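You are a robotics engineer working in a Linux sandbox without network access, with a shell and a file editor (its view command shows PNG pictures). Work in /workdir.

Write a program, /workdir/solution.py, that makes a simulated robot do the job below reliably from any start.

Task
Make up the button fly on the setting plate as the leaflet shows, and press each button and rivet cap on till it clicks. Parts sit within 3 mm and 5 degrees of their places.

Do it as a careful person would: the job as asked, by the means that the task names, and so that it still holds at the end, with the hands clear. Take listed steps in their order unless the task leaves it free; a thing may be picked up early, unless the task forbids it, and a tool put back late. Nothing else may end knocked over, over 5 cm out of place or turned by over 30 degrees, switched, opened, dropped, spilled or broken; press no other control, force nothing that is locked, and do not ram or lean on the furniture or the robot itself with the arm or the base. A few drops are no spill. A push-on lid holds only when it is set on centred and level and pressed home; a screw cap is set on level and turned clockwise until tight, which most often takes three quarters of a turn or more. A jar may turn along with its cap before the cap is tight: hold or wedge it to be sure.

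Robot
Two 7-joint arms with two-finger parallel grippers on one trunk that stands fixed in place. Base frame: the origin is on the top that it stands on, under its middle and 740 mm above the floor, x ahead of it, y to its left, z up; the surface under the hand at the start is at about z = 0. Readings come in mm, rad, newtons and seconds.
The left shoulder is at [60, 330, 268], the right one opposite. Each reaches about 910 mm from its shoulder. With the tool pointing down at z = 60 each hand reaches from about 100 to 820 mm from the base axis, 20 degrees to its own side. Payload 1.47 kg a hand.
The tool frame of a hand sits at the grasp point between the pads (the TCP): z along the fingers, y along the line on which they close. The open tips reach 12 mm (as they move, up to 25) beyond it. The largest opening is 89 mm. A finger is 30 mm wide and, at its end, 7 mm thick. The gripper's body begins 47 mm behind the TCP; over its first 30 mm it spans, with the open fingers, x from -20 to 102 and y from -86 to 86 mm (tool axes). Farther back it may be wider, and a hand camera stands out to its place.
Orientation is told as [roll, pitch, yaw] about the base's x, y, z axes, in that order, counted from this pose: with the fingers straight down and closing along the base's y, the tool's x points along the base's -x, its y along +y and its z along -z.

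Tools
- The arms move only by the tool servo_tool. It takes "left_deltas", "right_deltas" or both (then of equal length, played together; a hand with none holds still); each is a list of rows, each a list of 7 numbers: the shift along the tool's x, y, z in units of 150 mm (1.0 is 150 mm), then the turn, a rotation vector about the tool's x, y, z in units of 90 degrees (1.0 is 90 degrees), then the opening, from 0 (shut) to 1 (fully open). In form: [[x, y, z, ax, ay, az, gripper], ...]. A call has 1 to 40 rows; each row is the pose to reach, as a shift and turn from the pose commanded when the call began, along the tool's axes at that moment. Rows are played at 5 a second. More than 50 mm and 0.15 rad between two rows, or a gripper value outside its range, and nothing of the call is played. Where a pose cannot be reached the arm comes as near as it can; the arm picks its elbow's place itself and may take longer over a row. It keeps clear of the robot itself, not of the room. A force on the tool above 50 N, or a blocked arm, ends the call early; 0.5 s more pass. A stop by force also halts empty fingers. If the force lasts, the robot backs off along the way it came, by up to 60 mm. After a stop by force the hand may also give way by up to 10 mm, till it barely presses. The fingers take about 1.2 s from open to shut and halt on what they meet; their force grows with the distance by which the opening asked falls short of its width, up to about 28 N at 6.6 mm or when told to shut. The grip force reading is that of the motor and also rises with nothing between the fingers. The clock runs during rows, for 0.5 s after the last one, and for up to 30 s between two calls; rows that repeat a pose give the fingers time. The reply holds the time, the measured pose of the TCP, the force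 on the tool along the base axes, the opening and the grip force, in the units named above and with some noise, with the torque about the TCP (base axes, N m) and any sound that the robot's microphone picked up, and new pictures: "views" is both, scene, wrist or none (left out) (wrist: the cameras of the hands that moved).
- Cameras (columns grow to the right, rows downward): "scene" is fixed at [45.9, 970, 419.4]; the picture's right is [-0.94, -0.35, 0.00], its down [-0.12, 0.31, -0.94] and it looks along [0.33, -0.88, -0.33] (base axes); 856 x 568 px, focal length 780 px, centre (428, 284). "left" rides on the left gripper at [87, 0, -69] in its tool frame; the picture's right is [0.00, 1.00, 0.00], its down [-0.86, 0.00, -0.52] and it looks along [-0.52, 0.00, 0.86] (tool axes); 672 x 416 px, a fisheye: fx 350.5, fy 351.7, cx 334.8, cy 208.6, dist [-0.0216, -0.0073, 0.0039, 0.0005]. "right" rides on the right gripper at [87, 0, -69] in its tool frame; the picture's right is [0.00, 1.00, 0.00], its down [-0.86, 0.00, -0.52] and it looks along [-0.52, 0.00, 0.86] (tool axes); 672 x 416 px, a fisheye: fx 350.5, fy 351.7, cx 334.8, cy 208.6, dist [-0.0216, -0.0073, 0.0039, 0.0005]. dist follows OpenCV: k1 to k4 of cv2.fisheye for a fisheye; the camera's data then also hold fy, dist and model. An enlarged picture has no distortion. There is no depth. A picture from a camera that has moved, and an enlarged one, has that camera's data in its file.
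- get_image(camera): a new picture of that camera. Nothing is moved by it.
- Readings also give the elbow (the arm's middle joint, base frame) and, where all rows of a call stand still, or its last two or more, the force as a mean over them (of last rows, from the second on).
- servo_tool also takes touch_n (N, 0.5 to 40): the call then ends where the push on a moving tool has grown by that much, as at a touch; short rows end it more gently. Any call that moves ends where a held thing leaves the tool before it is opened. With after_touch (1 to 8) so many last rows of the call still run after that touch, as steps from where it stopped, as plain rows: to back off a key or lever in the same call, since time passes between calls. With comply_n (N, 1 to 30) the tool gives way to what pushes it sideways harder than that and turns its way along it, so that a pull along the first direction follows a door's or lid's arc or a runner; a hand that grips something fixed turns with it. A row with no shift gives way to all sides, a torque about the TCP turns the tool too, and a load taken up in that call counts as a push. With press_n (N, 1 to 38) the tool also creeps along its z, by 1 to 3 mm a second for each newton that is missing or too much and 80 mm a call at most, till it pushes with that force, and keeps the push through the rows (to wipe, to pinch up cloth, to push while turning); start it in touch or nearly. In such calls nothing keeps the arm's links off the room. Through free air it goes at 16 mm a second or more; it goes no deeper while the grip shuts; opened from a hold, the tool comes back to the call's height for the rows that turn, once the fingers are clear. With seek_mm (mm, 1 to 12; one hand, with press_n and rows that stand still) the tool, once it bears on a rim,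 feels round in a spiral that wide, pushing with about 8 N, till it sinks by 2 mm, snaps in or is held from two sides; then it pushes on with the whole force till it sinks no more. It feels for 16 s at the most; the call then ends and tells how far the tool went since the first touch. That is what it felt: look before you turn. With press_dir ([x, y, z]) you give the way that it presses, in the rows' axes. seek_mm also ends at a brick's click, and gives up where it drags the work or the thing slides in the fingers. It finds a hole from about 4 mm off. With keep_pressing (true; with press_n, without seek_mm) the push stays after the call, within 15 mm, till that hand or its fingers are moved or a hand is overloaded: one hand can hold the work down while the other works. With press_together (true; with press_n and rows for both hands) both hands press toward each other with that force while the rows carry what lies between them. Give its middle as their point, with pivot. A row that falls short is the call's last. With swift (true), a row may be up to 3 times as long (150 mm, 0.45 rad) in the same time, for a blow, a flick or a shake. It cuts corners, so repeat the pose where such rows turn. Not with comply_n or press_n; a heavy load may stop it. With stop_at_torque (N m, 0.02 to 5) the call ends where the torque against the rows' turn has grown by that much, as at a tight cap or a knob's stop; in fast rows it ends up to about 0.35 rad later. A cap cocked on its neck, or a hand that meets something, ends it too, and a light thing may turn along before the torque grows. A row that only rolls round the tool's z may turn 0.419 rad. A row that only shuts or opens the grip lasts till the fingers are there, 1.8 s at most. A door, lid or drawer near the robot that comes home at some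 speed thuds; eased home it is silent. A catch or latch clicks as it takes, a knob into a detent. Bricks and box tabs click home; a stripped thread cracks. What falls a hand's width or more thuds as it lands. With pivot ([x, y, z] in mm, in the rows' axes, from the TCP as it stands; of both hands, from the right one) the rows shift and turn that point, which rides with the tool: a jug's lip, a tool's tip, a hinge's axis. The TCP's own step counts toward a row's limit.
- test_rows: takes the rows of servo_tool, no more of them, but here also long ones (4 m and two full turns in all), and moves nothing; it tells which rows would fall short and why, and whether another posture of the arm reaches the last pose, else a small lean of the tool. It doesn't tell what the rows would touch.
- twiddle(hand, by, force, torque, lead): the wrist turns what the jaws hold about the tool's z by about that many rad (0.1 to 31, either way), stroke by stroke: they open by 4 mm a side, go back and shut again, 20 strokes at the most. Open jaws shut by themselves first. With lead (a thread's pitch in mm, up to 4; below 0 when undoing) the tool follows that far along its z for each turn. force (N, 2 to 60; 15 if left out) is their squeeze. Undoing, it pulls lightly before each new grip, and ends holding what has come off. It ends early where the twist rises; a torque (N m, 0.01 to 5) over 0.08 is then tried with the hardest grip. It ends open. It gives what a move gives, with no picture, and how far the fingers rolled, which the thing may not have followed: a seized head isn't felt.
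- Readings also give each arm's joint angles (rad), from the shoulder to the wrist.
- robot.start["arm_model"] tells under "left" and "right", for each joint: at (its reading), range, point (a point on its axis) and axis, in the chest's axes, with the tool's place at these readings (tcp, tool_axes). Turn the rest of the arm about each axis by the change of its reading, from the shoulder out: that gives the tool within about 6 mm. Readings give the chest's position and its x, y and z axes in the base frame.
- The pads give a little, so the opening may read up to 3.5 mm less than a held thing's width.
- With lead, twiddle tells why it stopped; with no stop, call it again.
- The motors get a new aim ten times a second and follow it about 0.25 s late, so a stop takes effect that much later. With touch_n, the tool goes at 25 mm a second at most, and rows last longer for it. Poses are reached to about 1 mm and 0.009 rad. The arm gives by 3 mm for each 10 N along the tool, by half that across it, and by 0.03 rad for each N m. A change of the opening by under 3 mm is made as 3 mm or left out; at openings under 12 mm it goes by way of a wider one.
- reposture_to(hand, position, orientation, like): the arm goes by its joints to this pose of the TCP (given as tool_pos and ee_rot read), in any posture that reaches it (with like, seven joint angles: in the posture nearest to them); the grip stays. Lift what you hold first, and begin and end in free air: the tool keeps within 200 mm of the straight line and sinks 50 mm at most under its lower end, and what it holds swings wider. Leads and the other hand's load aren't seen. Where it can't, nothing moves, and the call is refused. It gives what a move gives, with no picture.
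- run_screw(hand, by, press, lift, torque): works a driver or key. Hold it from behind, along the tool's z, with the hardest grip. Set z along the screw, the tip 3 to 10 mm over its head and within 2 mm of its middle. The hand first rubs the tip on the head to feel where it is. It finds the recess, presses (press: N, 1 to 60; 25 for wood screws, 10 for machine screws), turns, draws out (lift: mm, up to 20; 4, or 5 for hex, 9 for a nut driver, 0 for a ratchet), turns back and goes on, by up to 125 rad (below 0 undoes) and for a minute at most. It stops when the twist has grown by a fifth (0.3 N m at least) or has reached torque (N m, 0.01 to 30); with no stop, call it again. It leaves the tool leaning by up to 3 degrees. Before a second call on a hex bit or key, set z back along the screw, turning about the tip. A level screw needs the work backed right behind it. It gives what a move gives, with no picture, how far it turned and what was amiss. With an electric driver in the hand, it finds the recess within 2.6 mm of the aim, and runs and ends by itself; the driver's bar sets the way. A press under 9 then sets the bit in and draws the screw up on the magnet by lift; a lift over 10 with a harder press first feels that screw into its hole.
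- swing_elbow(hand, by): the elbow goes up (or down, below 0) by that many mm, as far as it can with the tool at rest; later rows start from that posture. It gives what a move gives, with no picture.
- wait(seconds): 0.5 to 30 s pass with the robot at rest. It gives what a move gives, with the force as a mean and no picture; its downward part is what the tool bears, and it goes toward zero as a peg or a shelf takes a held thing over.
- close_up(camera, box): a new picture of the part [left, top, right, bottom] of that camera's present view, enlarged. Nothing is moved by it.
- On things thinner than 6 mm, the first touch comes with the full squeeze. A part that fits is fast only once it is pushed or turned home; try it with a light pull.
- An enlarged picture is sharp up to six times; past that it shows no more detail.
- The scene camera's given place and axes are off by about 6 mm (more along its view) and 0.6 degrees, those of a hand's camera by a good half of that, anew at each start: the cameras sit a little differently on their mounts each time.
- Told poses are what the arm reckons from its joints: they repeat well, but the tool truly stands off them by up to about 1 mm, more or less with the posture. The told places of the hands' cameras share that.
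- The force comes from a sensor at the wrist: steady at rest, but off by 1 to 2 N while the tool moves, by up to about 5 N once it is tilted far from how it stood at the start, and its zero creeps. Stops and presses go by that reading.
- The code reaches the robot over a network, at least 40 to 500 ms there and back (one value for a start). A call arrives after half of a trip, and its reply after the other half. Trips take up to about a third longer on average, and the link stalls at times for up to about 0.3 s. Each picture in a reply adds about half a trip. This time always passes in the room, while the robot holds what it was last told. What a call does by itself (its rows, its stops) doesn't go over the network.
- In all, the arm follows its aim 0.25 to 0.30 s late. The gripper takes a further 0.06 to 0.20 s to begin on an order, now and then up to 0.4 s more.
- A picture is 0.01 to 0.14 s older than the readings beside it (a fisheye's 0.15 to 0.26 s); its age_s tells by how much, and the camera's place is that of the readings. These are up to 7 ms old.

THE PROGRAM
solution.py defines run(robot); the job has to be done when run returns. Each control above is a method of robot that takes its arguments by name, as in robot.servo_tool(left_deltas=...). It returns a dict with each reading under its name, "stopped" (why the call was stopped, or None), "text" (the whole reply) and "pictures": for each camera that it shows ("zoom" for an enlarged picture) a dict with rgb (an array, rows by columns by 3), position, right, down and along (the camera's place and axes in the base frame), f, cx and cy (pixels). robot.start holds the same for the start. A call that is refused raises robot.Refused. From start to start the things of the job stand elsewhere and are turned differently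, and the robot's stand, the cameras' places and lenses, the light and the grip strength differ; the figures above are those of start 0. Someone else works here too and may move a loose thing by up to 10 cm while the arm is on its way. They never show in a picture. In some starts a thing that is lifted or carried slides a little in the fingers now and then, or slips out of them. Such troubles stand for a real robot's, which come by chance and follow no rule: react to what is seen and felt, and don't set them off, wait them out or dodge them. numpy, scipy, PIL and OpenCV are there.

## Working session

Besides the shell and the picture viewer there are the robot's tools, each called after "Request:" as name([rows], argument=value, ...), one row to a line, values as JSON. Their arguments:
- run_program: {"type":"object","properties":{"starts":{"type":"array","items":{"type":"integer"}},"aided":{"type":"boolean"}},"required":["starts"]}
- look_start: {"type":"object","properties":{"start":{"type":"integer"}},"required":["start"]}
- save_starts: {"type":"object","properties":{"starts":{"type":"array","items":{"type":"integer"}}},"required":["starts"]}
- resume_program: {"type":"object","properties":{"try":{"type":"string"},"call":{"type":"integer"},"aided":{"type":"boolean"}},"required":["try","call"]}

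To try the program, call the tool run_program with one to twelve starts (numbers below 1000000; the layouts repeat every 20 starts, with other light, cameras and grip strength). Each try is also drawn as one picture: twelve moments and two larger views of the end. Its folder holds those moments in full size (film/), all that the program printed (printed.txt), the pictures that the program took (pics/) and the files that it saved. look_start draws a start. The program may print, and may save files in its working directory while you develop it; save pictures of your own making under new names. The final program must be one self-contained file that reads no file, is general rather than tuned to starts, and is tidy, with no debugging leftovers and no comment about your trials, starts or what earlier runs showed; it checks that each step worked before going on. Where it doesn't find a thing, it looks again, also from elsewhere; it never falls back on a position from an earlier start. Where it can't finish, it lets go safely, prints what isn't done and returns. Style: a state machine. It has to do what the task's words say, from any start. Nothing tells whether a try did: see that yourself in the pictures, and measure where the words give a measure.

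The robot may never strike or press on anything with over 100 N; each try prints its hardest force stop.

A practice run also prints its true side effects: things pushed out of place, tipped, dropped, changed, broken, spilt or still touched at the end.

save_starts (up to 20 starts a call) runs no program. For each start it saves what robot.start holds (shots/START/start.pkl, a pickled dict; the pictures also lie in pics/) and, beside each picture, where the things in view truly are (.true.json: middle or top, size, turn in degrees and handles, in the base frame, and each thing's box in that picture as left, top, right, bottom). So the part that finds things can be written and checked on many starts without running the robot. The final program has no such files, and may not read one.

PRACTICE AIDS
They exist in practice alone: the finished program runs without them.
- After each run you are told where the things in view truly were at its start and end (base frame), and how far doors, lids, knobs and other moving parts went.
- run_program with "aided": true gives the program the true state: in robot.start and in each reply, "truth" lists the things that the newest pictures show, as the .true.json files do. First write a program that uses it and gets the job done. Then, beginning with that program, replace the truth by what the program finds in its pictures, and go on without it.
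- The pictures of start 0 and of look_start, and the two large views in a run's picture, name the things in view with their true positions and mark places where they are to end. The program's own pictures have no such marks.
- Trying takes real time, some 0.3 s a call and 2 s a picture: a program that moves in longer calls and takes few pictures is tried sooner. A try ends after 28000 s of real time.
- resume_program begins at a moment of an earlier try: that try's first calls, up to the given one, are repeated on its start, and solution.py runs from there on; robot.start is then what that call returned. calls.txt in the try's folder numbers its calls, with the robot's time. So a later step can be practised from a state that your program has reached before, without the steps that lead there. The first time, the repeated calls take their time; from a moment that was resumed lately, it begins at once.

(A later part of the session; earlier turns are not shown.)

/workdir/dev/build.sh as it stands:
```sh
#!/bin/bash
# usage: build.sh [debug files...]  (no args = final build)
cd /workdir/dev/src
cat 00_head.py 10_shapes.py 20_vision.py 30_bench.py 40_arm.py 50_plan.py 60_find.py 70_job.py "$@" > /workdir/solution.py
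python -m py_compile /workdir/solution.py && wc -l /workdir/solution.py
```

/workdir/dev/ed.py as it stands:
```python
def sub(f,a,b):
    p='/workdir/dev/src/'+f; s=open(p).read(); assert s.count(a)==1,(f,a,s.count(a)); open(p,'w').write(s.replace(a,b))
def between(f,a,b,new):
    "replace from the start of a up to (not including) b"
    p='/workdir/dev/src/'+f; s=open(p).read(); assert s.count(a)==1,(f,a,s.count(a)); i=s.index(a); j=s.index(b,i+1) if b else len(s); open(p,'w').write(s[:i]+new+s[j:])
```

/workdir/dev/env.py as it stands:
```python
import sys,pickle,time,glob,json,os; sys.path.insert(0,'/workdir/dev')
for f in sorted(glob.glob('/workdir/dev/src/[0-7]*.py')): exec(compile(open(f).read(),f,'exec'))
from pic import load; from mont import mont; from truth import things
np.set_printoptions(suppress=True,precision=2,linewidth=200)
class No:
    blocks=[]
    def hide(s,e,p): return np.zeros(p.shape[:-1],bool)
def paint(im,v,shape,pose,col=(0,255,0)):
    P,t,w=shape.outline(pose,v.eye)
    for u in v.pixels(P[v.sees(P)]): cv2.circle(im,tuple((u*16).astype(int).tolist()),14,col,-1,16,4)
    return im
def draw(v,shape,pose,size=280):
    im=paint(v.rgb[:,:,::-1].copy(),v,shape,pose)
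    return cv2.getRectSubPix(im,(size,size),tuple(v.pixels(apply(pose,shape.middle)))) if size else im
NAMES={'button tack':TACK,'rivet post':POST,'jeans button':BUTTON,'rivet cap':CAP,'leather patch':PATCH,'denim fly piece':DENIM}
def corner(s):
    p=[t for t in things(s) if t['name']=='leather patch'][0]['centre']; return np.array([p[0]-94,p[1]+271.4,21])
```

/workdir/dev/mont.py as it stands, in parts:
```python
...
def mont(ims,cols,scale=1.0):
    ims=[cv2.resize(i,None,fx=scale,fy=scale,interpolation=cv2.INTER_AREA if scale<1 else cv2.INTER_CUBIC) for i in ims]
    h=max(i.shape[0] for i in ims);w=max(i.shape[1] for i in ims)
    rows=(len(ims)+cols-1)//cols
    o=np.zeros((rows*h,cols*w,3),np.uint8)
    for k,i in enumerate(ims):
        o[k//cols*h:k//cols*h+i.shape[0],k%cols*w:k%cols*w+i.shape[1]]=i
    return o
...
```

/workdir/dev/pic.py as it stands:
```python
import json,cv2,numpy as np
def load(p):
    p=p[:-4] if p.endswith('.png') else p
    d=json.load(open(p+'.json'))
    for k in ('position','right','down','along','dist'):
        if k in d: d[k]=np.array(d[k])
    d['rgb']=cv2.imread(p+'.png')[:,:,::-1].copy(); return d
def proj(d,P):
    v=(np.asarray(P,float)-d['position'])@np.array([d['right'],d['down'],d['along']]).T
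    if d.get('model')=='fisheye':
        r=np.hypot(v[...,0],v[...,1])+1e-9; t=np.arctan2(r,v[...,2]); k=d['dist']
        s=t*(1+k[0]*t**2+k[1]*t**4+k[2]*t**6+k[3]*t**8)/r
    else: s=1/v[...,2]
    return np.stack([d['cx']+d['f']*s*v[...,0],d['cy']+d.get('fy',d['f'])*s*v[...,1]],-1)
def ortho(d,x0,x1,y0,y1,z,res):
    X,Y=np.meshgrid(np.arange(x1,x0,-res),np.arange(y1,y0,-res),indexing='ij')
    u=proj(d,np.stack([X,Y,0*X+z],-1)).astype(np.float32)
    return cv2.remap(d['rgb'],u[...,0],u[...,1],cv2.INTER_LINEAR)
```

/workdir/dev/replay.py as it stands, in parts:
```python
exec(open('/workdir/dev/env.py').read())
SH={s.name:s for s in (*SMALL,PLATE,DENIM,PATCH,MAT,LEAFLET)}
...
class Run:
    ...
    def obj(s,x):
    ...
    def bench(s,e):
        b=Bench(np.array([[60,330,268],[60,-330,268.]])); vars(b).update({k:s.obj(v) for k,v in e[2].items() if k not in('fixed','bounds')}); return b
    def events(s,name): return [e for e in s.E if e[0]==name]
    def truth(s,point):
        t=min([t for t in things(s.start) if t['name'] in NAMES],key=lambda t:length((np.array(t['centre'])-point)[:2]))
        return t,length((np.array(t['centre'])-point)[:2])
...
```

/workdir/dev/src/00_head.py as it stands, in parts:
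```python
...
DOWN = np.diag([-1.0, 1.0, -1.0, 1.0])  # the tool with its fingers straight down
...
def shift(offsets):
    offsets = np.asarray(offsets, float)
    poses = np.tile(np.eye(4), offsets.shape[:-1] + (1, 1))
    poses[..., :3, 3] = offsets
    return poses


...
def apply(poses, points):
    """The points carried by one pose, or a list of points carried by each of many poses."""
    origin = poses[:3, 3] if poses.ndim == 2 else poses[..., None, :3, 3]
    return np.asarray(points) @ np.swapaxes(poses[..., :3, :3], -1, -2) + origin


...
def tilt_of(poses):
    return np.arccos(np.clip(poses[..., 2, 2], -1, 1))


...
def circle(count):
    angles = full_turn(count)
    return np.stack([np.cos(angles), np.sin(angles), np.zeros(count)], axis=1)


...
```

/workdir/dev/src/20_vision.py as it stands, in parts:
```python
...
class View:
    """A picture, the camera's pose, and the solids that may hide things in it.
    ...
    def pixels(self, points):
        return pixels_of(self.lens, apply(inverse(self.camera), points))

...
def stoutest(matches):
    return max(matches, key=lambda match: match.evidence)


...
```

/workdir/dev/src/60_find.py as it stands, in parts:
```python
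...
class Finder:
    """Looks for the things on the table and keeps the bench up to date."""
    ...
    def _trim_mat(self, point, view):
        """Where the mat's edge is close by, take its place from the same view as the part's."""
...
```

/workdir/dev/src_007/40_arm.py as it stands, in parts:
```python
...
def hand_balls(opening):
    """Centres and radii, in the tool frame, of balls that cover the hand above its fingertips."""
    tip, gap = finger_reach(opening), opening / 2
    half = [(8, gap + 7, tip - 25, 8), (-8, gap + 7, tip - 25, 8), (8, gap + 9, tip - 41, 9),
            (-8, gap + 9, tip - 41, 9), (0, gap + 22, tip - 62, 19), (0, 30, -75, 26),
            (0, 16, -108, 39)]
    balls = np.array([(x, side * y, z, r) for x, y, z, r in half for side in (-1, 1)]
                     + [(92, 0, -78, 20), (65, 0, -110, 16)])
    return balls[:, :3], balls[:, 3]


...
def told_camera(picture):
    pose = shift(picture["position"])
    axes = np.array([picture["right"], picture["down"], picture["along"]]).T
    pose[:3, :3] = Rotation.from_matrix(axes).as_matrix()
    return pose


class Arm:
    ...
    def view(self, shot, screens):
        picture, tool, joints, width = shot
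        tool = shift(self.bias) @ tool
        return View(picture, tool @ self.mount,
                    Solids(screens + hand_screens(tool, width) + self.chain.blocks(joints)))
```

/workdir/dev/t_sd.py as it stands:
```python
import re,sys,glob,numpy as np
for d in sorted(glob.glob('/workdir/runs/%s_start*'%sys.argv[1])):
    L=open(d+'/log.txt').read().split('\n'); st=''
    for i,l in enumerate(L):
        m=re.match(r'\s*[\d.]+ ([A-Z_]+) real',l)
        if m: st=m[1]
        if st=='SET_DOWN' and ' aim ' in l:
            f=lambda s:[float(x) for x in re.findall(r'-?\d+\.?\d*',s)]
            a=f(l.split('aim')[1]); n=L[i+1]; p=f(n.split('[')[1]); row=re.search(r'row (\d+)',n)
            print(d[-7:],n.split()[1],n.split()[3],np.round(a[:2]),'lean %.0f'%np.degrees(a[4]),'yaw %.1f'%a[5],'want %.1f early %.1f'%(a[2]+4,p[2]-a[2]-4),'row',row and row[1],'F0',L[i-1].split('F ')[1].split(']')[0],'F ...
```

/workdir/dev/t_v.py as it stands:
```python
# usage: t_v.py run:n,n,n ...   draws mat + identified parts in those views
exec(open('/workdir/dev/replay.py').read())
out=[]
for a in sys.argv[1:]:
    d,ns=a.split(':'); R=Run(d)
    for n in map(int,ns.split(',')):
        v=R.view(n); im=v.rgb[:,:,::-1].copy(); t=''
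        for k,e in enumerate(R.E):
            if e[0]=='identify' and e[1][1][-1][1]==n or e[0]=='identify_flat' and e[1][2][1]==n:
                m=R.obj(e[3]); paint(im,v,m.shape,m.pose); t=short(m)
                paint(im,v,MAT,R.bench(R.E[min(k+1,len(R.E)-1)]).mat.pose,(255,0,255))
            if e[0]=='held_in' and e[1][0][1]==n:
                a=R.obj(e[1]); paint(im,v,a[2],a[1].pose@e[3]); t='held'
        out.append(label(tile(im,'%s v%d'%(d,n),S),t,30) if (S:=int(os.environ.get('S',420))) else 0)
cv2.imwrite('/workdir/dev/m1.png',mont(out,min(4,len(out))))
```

```bash
cd /workdir/dev; ./build.sh 90_debug.py; cat > t_hand.py <<'E'
exec(open('/workdir/dev/env.py').read())
out=[]
for k,(pos,rot,q,p) in enumerate(pickle.load(open('/workdir/runs/009_start0/hand.pkl','rb'))):
    T=shift(pos); T[:3,:3]=Rotation.from_euler('xyz',rot).as_matrix()@DOWN[:3,:3]; v=View(p,told_camera(p),No()); ax=k%2
    G=np.zeros((850,600,3)); G[...,ax]=np.arange(-110,130,.4)[None,:]; G[...,2]=np.arange(-300,40,.4)[:,None]
    u=v.pixels(apply(T,G)).astype(np.float32); im=cv2.remap(p['rgb'][:,:,::-1].copy(),u,None,cv2.INTER_CUBIC)
    for c,rad in zip(*hand_balls(89)): cv2.circle(im,(int((c[ax]+110)/.4),int((c[2]+300)/.4)),int(rad/.4),(0,255,0),1)
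    for x in range(-100,130,20): cv2.putText(im,str(x),(int((x+110)/.4)-8,12),0,.35,(0,0,255)); cv2.line(im,(int((x+110)/.4),15),(int((x+110)/.4),25),(0,0,255))
    for z in range(-280,40,20): cv2.putText(im,'- %d'%z,(0,int((z+300)/.4)+4),0,.35,(0,0,255))
    out.append(im)
cv2.imwrite('m1.png',mont(out,3))
E
python t_hand.py
```

```text
1961 /workdir/solution.py
```

View /workdir/dev/m1.png

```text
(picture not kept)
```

```bash
cd /workdir/dev; cat > e3.py <<'E'
from ed import *
sub('40_arm.py','''            (0, 16, -108, 39)]''','''            (0, 16, -108, 39), (-47, 9, -95, 10), (-47, 9, -108, 10), (-47, 9, -121, 10),
            (0, 42, -170, 14)]''')
sub('40_arm.py','(92, 0, -78, 20)','(93, 0, -87, 23)')
E
python e3.py; cat > t_x.py <<'E'
exec(open('/workdir/dev/replay.py').read())
R=Run('008_start16')
_fa=fit_among
def fit_among(*a):
    ms=[fit(a[0],p,[a[2]],*a[3:]) for p in a[1]]; print([(round(m.pose[1,3],1),round(m.share,2),round(m.evidence,1)) for m in ms]); return stoutest(ms)
np.set_printoptions(legacy='1.25')
for e in R.events('identify'):
    if e[1][1][-1][1] in (43,47,51):
        F=Finder(R.bench(e),None); print(F.bench.mat.pose[:3,3]); F._trim_mat(e[1][0],R.view(e[1][1][-1][1]))
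T={};Fa={}
for d in glob.glob('/workdir/runs/008_*'):
    r=Run(d.split('/')[-1])
    for e in r.E:
        if e[0]=='_best_grip': break
        if e[0]!='identify': continue
        m=r.obj(e[3]); t,dist=r.truth(apply(m.pose,m.shape.middle))
        ok=dist<4 and NAMES[t['name']] is m.shape and abs(tilt_of(m.pose)/DEGREE-t['tilt'])<12
        (T if ok else Fa).setdefault(m.shape.name,[]).append((round(m.evidence),round(m.share,2),r.start,e[1][1][-1][1])+(('near',) if not ok and dist<12 else ()))
for k in T: print(k,len(T[k]),sorted(T[k])[:9]); print('   false',len(Fa.get(k,[])),sorted(Fa.get(k,[]))[::-1][:14])
E
python t_x.py
```

```text
[358.84 111.58   9.  ]
[(106.0, 0.34, -1.3), (106.9, 0.24, -3.1), (110.2, 0.58, 3.5), (110.2, 0.59, 3.8), (110.3, 0.6, 4.0), (113.0, 0.07, -2.7), (114.3, 0.05, -2.8), (116.1, 0.06, -2.4), (117.2, 0.04, -2.1)]
[358.84 111.58   9.  ]
[(106.1, 0.26, -3.2), (106.3, 0.29, -2.5), (109.5, 0.37, -0.5), (109.8, 0.41, 0.2), (112.2, 0.1, -3.0), (113.2, 0.06, -2.7), (115.1, 0.11, -2.0), (116.4, 0.1, -2.1), (117.5, 0.06, -2.4)]
[358.84 111.58   9.  ]
[(105.6, 0.28, -2.5), (107.0, 0.21, -3.7), (109.9, 0.65, 5.1), (110.0, 0.65, 5.0), (110.0, 0.67, 5.3), (112.9, 0.04, -2.8), (114.5, 0.03, -3.0), (116.1, 0.06, -2.0), (117.6, 0.06, -2.0)]
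rivet post 24 [(11, 0.77, 18, 17), (14, 0.81, 6, 22), (15, 0.86, 2, 18), (16, 0.85, 2, 19), (18, 0.85, 19, 18), (18, 0.86, 18, 18), (19, 0.85, 4, 19), (19, 0.85, 14, 17), (21, 0.84, 19, 19)]
   false 18 [(29, 0.94, 9, 59), (29, 0.94, 9, 59), (14, 0.63, 9, 62), (14, 0.59, 14, 20), (13, 0.56, 14, 60), (12, 0.54, 6, 30, 'near'), (11, 0.56, 14, 52), (9, 0.58, 6, 18, 'near'), (7, 0.51, 14, 38), (3, 0.47, 14, 17), (1, 0.53, 9, 61), (0, 0.44, 11, 38), (0, 0.41, 9, 61), (0, 0.4, 9, 17)]
button 73 [(17, 0.5, 7, 39), (18, 0.68, 19, 38), (22, 0.51, 16, 36), (24, 0.57, 6, 18), (25, 0.77, 2, 30), (26, 0.63, 11, 16), (27, 0.74, 6, 16), (29, 0.69, 6, 16), (30, 0.67, 19, 29)]
   false 4 [(48, 0.75, 7, 32, 'near'), (22, 0.5, 4, 60), (13, 0.52, 14, 62), (-2, 0.42, 6, 27)]
tack 72 [(0, 0.53, 7, 50), (4, 0.53, 19, 35), (6, 0.59, 7, 37), (7, 0.6, 7, 34), (8, 0.53, 10, 29), (8, 0.62, 18, 33), (8, 0.69, 11, 45), (13, 0.57, 14, 30), (13, 0.65, 2, 32)]
   false 316 [(22, 0.64, 18, 38), (21, 0.88, 6, 49, 'near'), (16, 0.63, 9, 66), (14, 0.56, 9, 38), (13, 0.59, 4, 69), (13, 0.57, 9, 39), (12, 0.61, 14, 33), (12, 0.54, 9, 36), (11, 0.61, 9, 19), (11, 0.56, 10, 30), (11, 0.55, 9, 66), (11, 0.54, 4, 39), (10, 0.56, 10, 19), (10, 0.55, 15, 20)]
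rivet cap 33 [(13, 0.62, 4, 17), (14, 0.59, 6, 29), (14, 0.65, 18, 37), (16, 0.68, 4, 32), (17, 0.69, 4, 71), (20, 0.66, 2, 44), (20, 0.8, 2, 35), (22, 0.79, 6, 44), (22, 0.87, 4, 18)]
   false 2 [(1, 0.49, 14, 37), (-4, 0.37, 19, 21)]
```

```bash
cd /workdir/dev; wc -l src/*; cat src/00_head.py src/10_shapes.py src/20_vision.py
```

```text
   117 src/00_head.py
   136 src/10_shapes.py
   265 src/20_vision.py
   133 src/30_bench.py
   226 src/40_arm.py
   295 src/50_plan.py
   296 src/60_find.py
   414 src/70_job.py
    80 src/90_debug.py
     5 src/91_survey.py
    18 src/92_right.py
  1985 total
"""Make up the button fly on the setting plate.

The leaflet's order is: five tacks and two rivet posts into the plate's recesses, the denim over
them, the leather patch over the posts, then five buttons and two caps pressed on till they click.

Everything is found in the hand cameras' pictures by fitting the parts' outlines to edges. A part
that has fallen over is stood up on a free spot first. `Job` is the state machine.
Lengths are in mm, angles in rad, forces in N; poses are 4 x 4 matrices in the base frame.
"""
import collections
import contextlib
import functools
import itertools

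import cv2
import numpy as np
from scipy.optimize import least_squares
from scipy.spatial.transform import Rotation

UP = np.array([0.0, 0.0, 1.0])
DOWN = np.diag([-1.0, 1.0, -1.0, 1.0])  # the tool with its fingers straight down
DEGREE = np.pi / 180
inverse = np.linalg.inv


class Setback(Exception):
    """A step did not work; the job tidies up, looks again and goes on."""


class NoViewpoint(Setback):
    """Neither camera can be brought to see a place."""


# --------------------------------------------------------------------------------------------
# Poses
# --------------------------------------------------------------------------------------------

def length(vectors):
    return np.linalg.norm(vectors, axis=-1)


def unit(vectors):
    return vectors / (length(vectors)[..., None] + 1e-12)


def shift(offsets):
    offsets = np.asarray(offsets, float)
    poses = np.tile(np.eye(4), offsets.shape[:-1] + (1, 1))
    poses[..., :3, 3] = offsets
    return poses


def turn(axis, angles):
    poses = np.tile(np.eye(4), np.shape(angles) + (1, 1))
    i, j = {"x": (1, 2), "y": (2, 0), "z": (0, 1)}[axis]
    poses[..., i, i] = poses[..., j, j] = np.cos(angles)
    poses[..., j, i], poses[..., i, j] = np.sin(angles), -np.sin(angles)
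    return poses


def apply(poses, points):
    """The points carried by one pose, or a list of points carried by each of many poses."""
    origin = poses[:3, 3] if poses.ndim == 2 else poses[..., None, :3, 3]
    return np.asarray(points) @ np.swapaxes(poses[..., :3, :3], -1, -2) + origin


def lowest(poses, points):
    return apply(poses, points)[..., 2].min(axis=-1)


def raised(pose, height):
    return shift(height * UP) @ pose


def nudged(pose, offset, rotation, pivot):
    """The pose turned about a pivot by a rotation vector, then shifted."""
    motion = np.eye(4)
    motion[:3, :3] = Rotation.from_rotvec(rotation).as_matrix()
    return shift(pivot + offset) @ motion @ shift(-pivot) @ pose


def rotation_between(first, second):
    """The rotation vector, in base axes, that takes the first pose's axes to the second's."""
    return Rotation.from_matrix(second[:3, :3] @ first[:3, :3].T).as_rotvec()


def along(axis):
    """A pose with this z axis and a level y axis."""
    return turn("z", np.arctan2(axis[1], axis[0])) @ turn("y", np.arccos(np.clip(axis[2], -1, 1)))


def tilt_of(poses):
    return np.arccos(np.clip(poses[..., 2, 2], -1, 1))


def yaw_of(pose):
    return np.arctan2(pose[1, 0], pose[0, 0])


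def full_turn(count):
    return np.arange(count) * 2 * np.pi / count


def circle(count):
    angles = full_turn(count)
    return np.stack([np.cos(angles), np.sin(angles), np.zeros(count)], axis=1)


def grid(xs, ys, z=0.0):
    return np.stack(np.broadcast_arrays(np.asarray(xs, float)[:, None], ys, z), axis=-1)


def spread(half, step):
    count = int(round(half / step))
    return np.arange(-count, count + 1) * step


# --------------------------------------------------------------------------------------------
# The shapes of the things
# --------------------------------------------------------------------------------------------

class Turned:
    """A small metal part, round about its z axis, with its origin in its underside.

    pieces: convex profiles as (height, radius); marks: circles that show as creases;
    bands: (height, width) where the fingers can hold it; steady: the tilt from which it still
    falls upright; bite: how far the fingertips go past the first band when it is fitted.
    """

    def __init__(self, name, metal, pieces, marks=(), bands=(), steady=0.0, bite=0.0):
        self.name, self.metal, self.marks, self.bands = name, metal, marks, bands
        self.steady, self.bite = steady, bite
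        self.pieces = [np.array(piece, float) for piece in pieces]
        self.height, self.radius = np.vstack(self.pieces).max(axis=0)
        self.middle = UP * self.height / 2
        self.cloud = np.vstack([h * UP + r * circle(24) for h, r in np.vstack(self.pieces)])

    def outline(self, pose, eye):
        """Points, tangents and weights (1 on the silhouette) of the edges that the eye sees."""
        sight = unit(apply(inverse(pose), eye) - self.middle)
        points, tangents, weights = self._edges(2 * int(np.arccos(sight[2]) / DEGREE / 2) + 1)
        facing = pose @ turn("z", np.arctan2(sight[1], sight[0]))
        return apply(facing, points), tangents @ facing[:3, :3].T, weights

    @functools.lru_cache(maxsize=None)
    def _edges(self, degrees):
        across, side, sight = turn("y", degrees * DEGREE)[:3, :3].T
        points, tangents = [], []
        for piece in self.pieces:
            cloud = np.vstack([h * UP + r * circle(72) for h, r in piece])
            flat = np.stack([cloud @ across, cloud @ side], axis=1)
            hull = cv2.convexHull(flat.astype(np.float32), returnPoints=False)[:, 0]
            hull = np.append(hull, hull[0])
            run = np.append(0, np.cumsum(length(np.diff(flat[hull], axis=0))))
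            stops = np.arange(0.3, run[-1], 0.6)
            points.append(np.stack([np.interp(stops, run, c) for c in cloud[hull].T], axis=1))
            tangents.append(np.diff(cloud[hull], axis=0)[np.searchsorted(run, stops) - 1])
        on_hulls = sum(map(len, points))
        for h, r in self.marks:
            spokes = circle(int(10 * r))
            points.append(h * UP + r * spokes)
            tangents.append(np.cross(UP, spokes))
        points, tangents = np.vstack(points), np.vstack(tangents)
        depths = spread(20, 0.25)
        rays = points[:, None] + depths[:, None] * sight
        within = np.zeros(rays.shape[:2], bool)
        for piece in self.pieces:
            radius = np.interp(rays[..., 2], piece[:, 0], piece[:, 1], left=0, right=0)
            within |= (length(rays[..., :2]) < radius - 0.1) & (abs(depths) > 0.3)
        shown = ~within[:, depths > 0].any(axis=1)
        doubled = length(np.cross(points[:, None] - points, sight)) < 0.35
        shown &= ~(np.tril(doubled, -1) & shown).any(axis=1)
        weights = np.where(within.any(axis=1), 0.8, 1.0)
        weights[on_hulls:] = 0.5
        return points[shown], tangents[shown], weights[shown]


class Flat:
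    """A flat thing with its origin in its top face.

    corners: its outline, anticlockwise; frame: a closed line printed on it;
    holes, radii: the circles that show round each hole.
    """

    def __init__(self, name, thickness, corners, frame=(), holes=(), radii=(), rimmed=True):
        self.name, self.thickness, self.radii = name, thickness, radii
        self.corners = np.array([(x, y, 0.0) for x, y in corners])
        self.holes = np.array([(x, y, 0.0) for x, y in holes])
        self.cloud = np.vstack([self.corners, self.corners - thickness * UP])
        self.low, self.high = self.cloud.min(axis=0), self.cloud.max(axis=0)
        self.middle = (self.low + self.high) / 2 * (1, 1, 0)
        self.radius = length(self.high - self.middle)
        lines = [self._line(self.corners)] if rimmed else []
        lines += [self._line(np.array([(x, y, 0.0) for x, y in frame]))] if frame else []
        for hole, circles in zip(self.holes, radii):
            lines += [(hole + r * circle(36), np.cross(UP, circle(36))) for r in circles]
        self.points, self.tangents = (np.vstack(a) for a in zip(*lines))
        self.rim = np.arange(len(lines[0][0]) if rimmed else 0)

    @staticmethod
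    def _line(corners):
        sides = np.roll(corners, -1, axis=0) - corners
        counts = np.ceil(length(sides) / min(5, length(sides).sum() / 100)).astype(int)
        points = [corner + side * (np.arange(count)[:, None] + 0.5) / count
                  for corner, side, count in zip(corners, sides, counts)]
        return np.vstack(points), np.repeat(unit(sides), counts, axis=0)

    def outline(self, pose, eye):
        """Points, tangents and weights of the edges that show from the eye."""
        sight = apply(inverse(pose), eye) - self.points[self.rim]
        facing = self.rim[(np.cross(self.tangents[self.rim], UP) * sight).sum(axis=1) > 0]
        points = self.points.copy()
        points[facing] -= self.thickness * UP
        return apply(pose, points), self.tangents @ pose[:3, :3].T, np.ones(len(points))


def oblong(x0, x1, y0, y1):
    return [(x0, y0), (x1, y0), (x1, y1), (x0, y1)]


TACK = Turned("tack", "steel", [[(0, 6), (1.5, 6)], [(1.5, 1.5), (9.3, 1.5), (12, 0.35)]],
              marks=[(0, 6), (1.5, 6)],
              bands=[(6.5, 3), (0.75, 12)], steady=45 * DEGREE, bite=3.0)
POST = Turned("rivet post", "copper", [[(0, 5), (1.5, 5)], [(1.5, 1.5), (11.2, 1.5), (14, 0.3)]],
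              marks=[(0, 5), (1.5, 5)],
              bands=[(6.5, 3), (0.75, 10)], steady=35 * DEGREE, bite=3.0)
BUTTON = Turned("button", "brass",
                [[(0, 4.75), (6, 4.75)], [(6, 8.2), (7.2, 9.5), (10, 9.5), (10.6, 8.7)]],
                marks=[(0, 4.75), (0, 2.7), (10, 9.5), (10.6, 8.7), (10.6, 7.45), (10.6, 2.8)],
                bands=[(8.5, 19), (0.6, 9.5)], steady=18 * DEGREE, bite=4.5)
CAP = Turned("rivet cap", "copper",
             [[(0, 5.9), (3, 5.55)], [(3, 5.55), (3.4, 6), (6.2, 6), (7, 5.2)]],
             marks=[(0, 5.9), (0, 2.7), (6.2, 6), (7, 5.2), (7, 3.95), (7, 2.75)],
             bands=[(4.5, 12), (2, 12)], steady=35 * DEGREE, bite=2.7)

ROW = [(0, -38.0 * k) for k in range(5)]
PAIR = [(-45.0, 0), (-87.0, 0)]
RECESS = 2.0
PLATE = Flat("setting plate", 12, oblong(-115, 34, -185, 34), holes=ROW + PAIR,
             radii=[(8.3, 9.5)] * 5 + [(7.3, 8.5)] * 2, rimmed=False)
DENIM = Flat("denim", 4, [(-21, -175), (21, -175), (21, 21), (-112, 21), (-112, -21), (-21, -21)],
             holes=ROW + PAIR, radii=[(2.8, 3.7)] * 7)
PATCH = Flat("leather patch", 3, oblong(-34, 34, -17, 17), holes=[(-21, 0), (21, 0)],
             radii=[(2.6,)] * 2)
MAT = Flat("mat", 9, oblong(-150, 150, -338, 338), frame=oblong(-147, 147, -335, 335))
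LEAFLET = Flat("leaflet", 3, oblong(0, 300, -210, 210))
LEAFLET_SLOPE = 60 * DEGREE
PLATE_TOP = MAT.thickness + PLATE.thickness
SMALL = (TACK, POST, BUTTON, CAP)
PINS = (TACK, POST)
SHAFTS = {pin: Turned(pin.name, pin.metal, pin.pieces[1:]) for pin in PINS}


# --------------------------------------------------------------------------------------------
# Seeing
# --------------------------------------------------------------------------------------------

def pixels_of(lens, rays):
    """Where rays in a camera's own axes (right, down, along) show in its picture."""
    if lens.get("model") == "fisheye":
        off_axis = length(rays[..., :2]) + 1e-9
        angle = np.arctan2(off_axis, rays[..., 2])
        scale = angle * np.polyval(np.append(1, lens["dist"])[::-1], angle ** 2) / off_axis
    else:
        scale = 1 / np.maximum(rays[..., 2], 1e-3)
    focal = (lens["f"], lens.get("fy") or lens["f"])
    return rays[..., :2] * scale[..., None] * focal + (lens["cx"], lens["cy"])


class View:
    """A picture, the camera's pose, and the solids that may hide things in it.

    Colours are kept as logarithms (brightness, red over green, green over blue), so that
    differences between them do not depend on the light.
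    """

    def __init__(self, picture, camera, screens):
        self.lens = {key: picture.get(key) for key in ("model", "dist", "f", "fy", "cx", "cy")}
        self.camera, self.eye, self.screens = camera, camera[:3, 3], screens
        red, green, blue = np.log(np.asarray(picture["rgb"], np.float32) + 14).transpose(2, 0, 1)
        self.colours = np.dstack([(red + green + blue) / 3, red - green, green - blue])

    def pixels(self, points):
        return pixels_of(self.lens, apply(inverse(self.camera), points))

    def grain(self, point):
        """The size of a pixel at this point."""
        return length(point - self.eye) / self.lens["f"]

    def frames(self, points, margin=2):
        """Whether the points fall in the picture, short of a fisheye's dark corners."""
        pixels = self.pixels(points)
        size = np.array(self.colours.shape[1::-1])
        return (((pixels >= margin) & (pixels < size - margin)).all(axis=-1)
                & (unit(points - self.eye) @ self.camera[:3, 2] > 0.55))

    def sees(self, points, margin=2):
        return self.frames(points, margin) & ~self.screens.hide(self.eye, points)

    def sample(self, points, blur):
        """The colours at a two-dimensional array of points, blurred by so many pixels."""
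        pixels = self.pixels(points).astype(np.float32)
        size = np.array(self.colours.shape[1::-1])
        low = np.clip(pixels.min(axis=(0, 1)) - 3 * blur - 1, 0, size - 2).astype(int)
        high = np.clip(pixels.max(axis=(0, 1)) + 3 * blur + 2, low + 2, size).astype(int)
        crop = cv2.GaussianBlur(self.colours[low[1]:high[1], low[0]:high[0]], (0, 0), blur)
        return cv2.remap(crop, pixels - low.astype(np.float32), None, cv2.INTER_LINEAR,
                         borderMode=cv2.BORDER_REPLICATE)

    def edge_field(self, points):
        """On a square grid of points: how clear an edge is (0 to 1) and, as the complex
        number's angle, twice the angle at which it runs."""
        middle = points.mean(axis=(0, 1))
        stride = length(points[1, 0] - points[0, 0]) / self.grain(middle)
        first, second = np.gradient(self.sample(points, max(0.6, stride / 2)), axis=(0, 1))
        energy = (first ** 2 + second ** 2).sum(axis=2) + (0.03 * min(1, stride)) ** 2
        return (-((first + 1j * second) ** 2).sum(axis=2) / energy).astype(np.complex64)

    def edge_gaps(self, points, normals, window):
        """How far along its normal each point is from an edge nearby that runs the same way,
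        and how sure that is."""
        grain = self.grain(points.mean(axis=0))
        blur = max(0.7, 0.07 / grain, window / grain / 6)
        step = blur * grain * 0.7
        offsets = spread(3 * window + 2 * step, step)
        lines = points[:, None] + offsets[:, None] * normals[:, None]
        aside = 1.5 * step * unit(np.cross(normals, points - self.eye))[:, None]
        left, right = np.split(self.sample(np.vstack([lines + aside, lines - aside]), blur), 2)
        colours = (left + right) / 2
        slope = length(colours[:, 2:] - colours[:, :-2])
        before, here, after = slope[:, :-2], slope[:, 1:-1], slope[:, 2:]
        bend = np.minimum(before - 2 * here + after, -1e-6)
        gaps = offsets[2:-2] + step * np.clip((before - after) / (2 * bend), -1, 1)
        askew = length(left - right)[:, 2:-2] / (here + 1e-6)
        near = np.exp(-0.5 * (gaps / window) ** 2 - 2 * askew ** 2) * (here > before) * (here >= after)
        votes = (near * here) ** 2
        gap = (votes * gaps).sum(axis=1) / (votes.sum(axis=1) + 1e-12)
        faint = 0.012 + 2 * np.quantile(slope, 0.25)
        return gap, (near * here ** 2 / (here ** 2 + min(faint, 0.04) ** 2)).max(axis=1)


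class Match:
    """A fitted pose, the share of the outline found in the last view, and the weight of all
    the outline that was found less that of the outline that was missed."""

    def __init__(self, shape, pose, share, evidence):
        self.shape, self.pose, self.share, self.evidence = shape, pose, share, evidence


def fit(shape, pose, views, slack, capture, axes=np.eye(3), slips=()):
    """Draw a shape's outline onto the edges in the views, from up to `capture` mm away.

    slack: how far the pose may be off along and about each of the axes;
    slips: how each earlier view shows it shifted against the last one, which gives the pose.
    """
    errors = np.append(np.zeros(6), slips)
    prior = np.diag(np.append(slack, np.ones(len(errors) - 6)) ** -2.0)
    for window in np.append(np.geomspace(capture, 0.2, 7), [0.2] * 3):
        pivot = apply(pose, shape.middle)
        matrix, vector, evidence = prior.copy(), -prior @ errors, 0.0
        for k, view in enumerate(views):
            own = slice(6 + 3 * k, 9 + 3 * k)
            offset = np.zeros(3) if k == len(views) - 1 else errors[own]
            points, tangents, weights = shape.outline(pose, view.eye)
            seen = view.sees(points + offset)
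            if seen.sum() < 6:
                share = 0.0
                continue
            points, weights = points[seen], weights[seen]
            normals = unit(np.cross(points - view.eye, tangents[seen]))
            width = max(window, view.grain(pivot))
            gaps, trust = view.edge_gaps(points + offset, normals, width)
            rows = np.zeros((len(points), len(errors)))
            rows[:, :3], rows[:, 3:6] = normals @ axes, np.cross(points - pivot, normals) @ axes
            if k < len(views) - 1:
                rows[:, own] = normals
            weighted = rows.T * (weights * trust / width ** 2)
            matrix += weighted @ rows
            vector += weighted @ gaps
            share = weights @ trust / weights.sum()
            evidence += weights @ (trust - 0.4) / len(views)
        change = np.linalg.solve(matrix, vector)
        errors += change
        pose = nudged(pose, axes @ change[:3], axes @ change[3:6], pivot)
    return Match(shape, pose, share, evidence)


def stoutest(matches):
    return max(matches, key=lambda match: match.evidence)


def fit_among(shape, poses, view, slack, capture, axes=np.eye(3)):
    """The best of the fits that begin at these poses."""
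    return stoutest(fit(shape, pose, [view], slack, capture, axes) for pose in poses)


def clarity(shape, pose, view):
    """How much of a small part's silhouette shows as an edge; what is hidden counts as poor."""
    points, tangents, weights = shape.outline(pose, view.eye)
    points, tangents = points[weights == 1], tangents[weights == 1]
    _, trust = view.edge_gaps(points, unit(np.cross(points - view.eye, tangents)), 0.45)
    return np.where(view.sees(points), trust, 0.4).mean()


def directions(count):
    """So many directions spread evenly over the sphere."""
    z, angle = np.linspace(1, -1, count), np.arange(count) * np.pi * (3 - np.sqrt(5))
    return np.stack([np.sqrt(1 - z ** 2) * np.cos(angle), np.sqrt(1 - z ** 2) * np.sin(angle), z], 1)


def guess_turned(shape, axes, point, views, level):
    """The likeliest poses of a small part near a point, resting on a surface at this level,
    each with the slips of the earlier views."""
    step, span = 0.5, 26
    ticks = spread(span * step + 12, step)
    fields = []
    for view in views:
        plane = along(unit(view.eye - point))[:3, :2]
        field = view.edge_field(point + grid(ticks, ticks)[..., :2] @ plane.T)
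        windows = np.lib.stride_tricks.sliding_window_view(field, (2 * span + 1,) * 2)
        fields.append((view.eye, plane, windows))
    around, guesses = grid(spread(8, step), spread(8, step)), []
    leeway = (length(grid(spread(2, step), spread(2, step))) < 2.1).astype(np.uint8)
    for axis in axes:
        pose = shift(point) @ along(axis) @ shift(-shape.middle)
        offsets, scores = around + UP * (level - lowest(pose, shape.cloud)), []
        for eye, plane, windows in fields:
            points, tangents, weights = shape.outline(pose, eye)
            cells = np.rint((points - point) @ plane / step).astype(int) + len(windows) // 2
            kernel = (unit(tangents @ plane) @ (1, -1j)) ** 2 * weights / np.sqrt(weights.sum())
            match = np.tensordot(kernel.astype(np.complex64), windows[tuple(cells.T)], 1).real
            places = np.clip(np.rint(offsets @ plane / step).astype(int), -span, span) + span
            scores.append(match[places[..., 0], places[..., 1]])
        total = scores.pop() + sum(cv2.dilate(score, leeway) for score in scores)
        best = offsets[total == total.max()][0]
        near = length(offsets - best) < 2.1
        slips = [offsets[near][score[near].argmax()] - best for score in scores]
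        guesses.append((total.max(), shift(best) @ pose, slips))
    unlike = []
    for _, pose, slips in sorted(guesses, key=lambda guess: -guess[0]):
        if all(pose[:3, 2] @ other[:3, 2] < 0.93 for other, _ in unlike):
            unlike.append((pose, slips))
    return unlike[:5]


def guess_holed(shape, point, half, view):
    """The level pose, at the point's height, in which a flat thing's holes show best."""
    step = 0.7
    points = point + grid(spread(half, step), spread(half, step))
    field = view.edge_field(points)
    spokes = grid(spread(12, step), spread(12, step)) @ (1, 1j, 0)
    ring = sum(np.exp(-((abs(spokes) - radius) / step) ** 2) for radius in shape.radii[0])
    kernel = (-np.exp(2j * np.angle(spokes)) * ring / ring.sum()).astype(np.complex64)
    match = cv2.filter2D(field.real, -1, kernel.real) + cv2.filter2D(field.imag, -1, kernel.imag)
    peaks = match == cv2.dilate(match, np.ones((15, 15)))
    centres = points[peaks][np.argsort(-match[peaks])[:12]]
    poses = (shift(centres)[:, None, None] @ turn("z", full_turn(360))[:, None]
             @ shift(-shape.holes)).reshape(-1, 4, 4)
    cells = np.rint((apply(poses, shape.holes) - points[0, 0])[..., :2] / step).astype(int)
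    cells = np.clip(cells, 0, len(points) - 1)
    lenient = match + cv2.dilate(match, np.ones((7, 7)))
    return poses[lenient[cells[..., 0], cells[..., 1]].sum(axis=1).argmax()]


def clearest(shape, poses, view):
    """Of these poses of a large thing, the one in which its outline shows best."""
    points, normals = shape.points[shape.rim], np.cross(shape.tangents[shape.rim], UP)
    inside, outside = (view.sample(apply(poses, points + side * normals), 1) for side in (-1.5, 1.5))
    contrast = np.minimum(length(inside - outside), 0.25) * view.frames(apply(poses, points))
    return poses[contrast.sum(axis=1).argmax()]


def line_kernel(angle, size):
    kernel = np.zeros((size, size), np.uint8)
    reach = np.rint(size // 2 * np.array([np.cos(angle), np.sin(angle)])).astype(int)
    return cv2.line(kernel, (size // 2 - reach).tolist(), (size // 2 + reach).tolist(), 1)


def find_spots(view, points):
    """Small compact marks on a 1 mm grid of points, as (strength, point)."""
    colours = view.sample(points, 0.9)
    kernels = [line_kernel(angle, 31) for angle in full_turn(12) / 2]
    standing_out = np.zeros_like(colours)
    for signed in (colours, -colours):
        ground = np.max([cv2.morphologyEx(signed, cv2.MORPH_OPEN, k) for k in kernels], axis=0)
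        standing_out += signed - ground
    strength = cv2.GaussianBlur(length(standing_out), (0, 0), 3)
    strength -= cv2.GaussianBlur(np.minimum(strength, 2 * np.median(strength)), (0, 0), 15)
    peaks = (strength == cv2.dilate(strength, np.ones((15, 15)))) & (strength > 0.05)
    return list(zip(strength[peaks], points[peaks]))


def metal_at(view, point):
    """What a small part at this point is made of, by its colour against its surroundings."""
    offsets = grid(spread(24, 0.5), spread(24, 0.5))
    colours = view.sample(point + offsets, 1.5)
    colours -= np.median(colours[length(offsets) > 14], axis=0)
    _, red, yellow = colours[length(offsets) < 8].T
    if np.mean((yellow > 0.5) & (yellow > 1.8 * red)) > 0.25:
        return "brass"
    return "copper" if np.mean((red > 0.4) & (red > yellow)) > 0.06 else "steel"


def find_swatches(view, points, shape):
    """The middles of the areas, on a 1 mm grid, that have the denim's or the patch's colour."""
    colours = view.sample(points, 1.5)
    light, red, yellow = (colours - np.median(view.colours[::4, ::4], axis=(0, 1))).transpose(2, 0, 1)
    if shape is DENIM:
        mask = (yellow < -0.3) & (light < -0.3)
    else:
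        mask = (red > 0.28) & (red > 0.7 * yellow)
    mask = cv2.morphologyEx(mask.astype(np.uint8), cv2.MORPH_CLOSE, np.ones((9, 9)))
    mask = cv2.morphologyEx(mask, cv2.MORPH_OPEN, np.ones((19, 19)))
    count, labels = cv2.connectedComponents(mask)
    middles = [points[labels == label].mean(axis=0) for label in range(1, count)]
    return [middle for middle in middles if view.sees(middle + 12 * UP, margin=12)]
```

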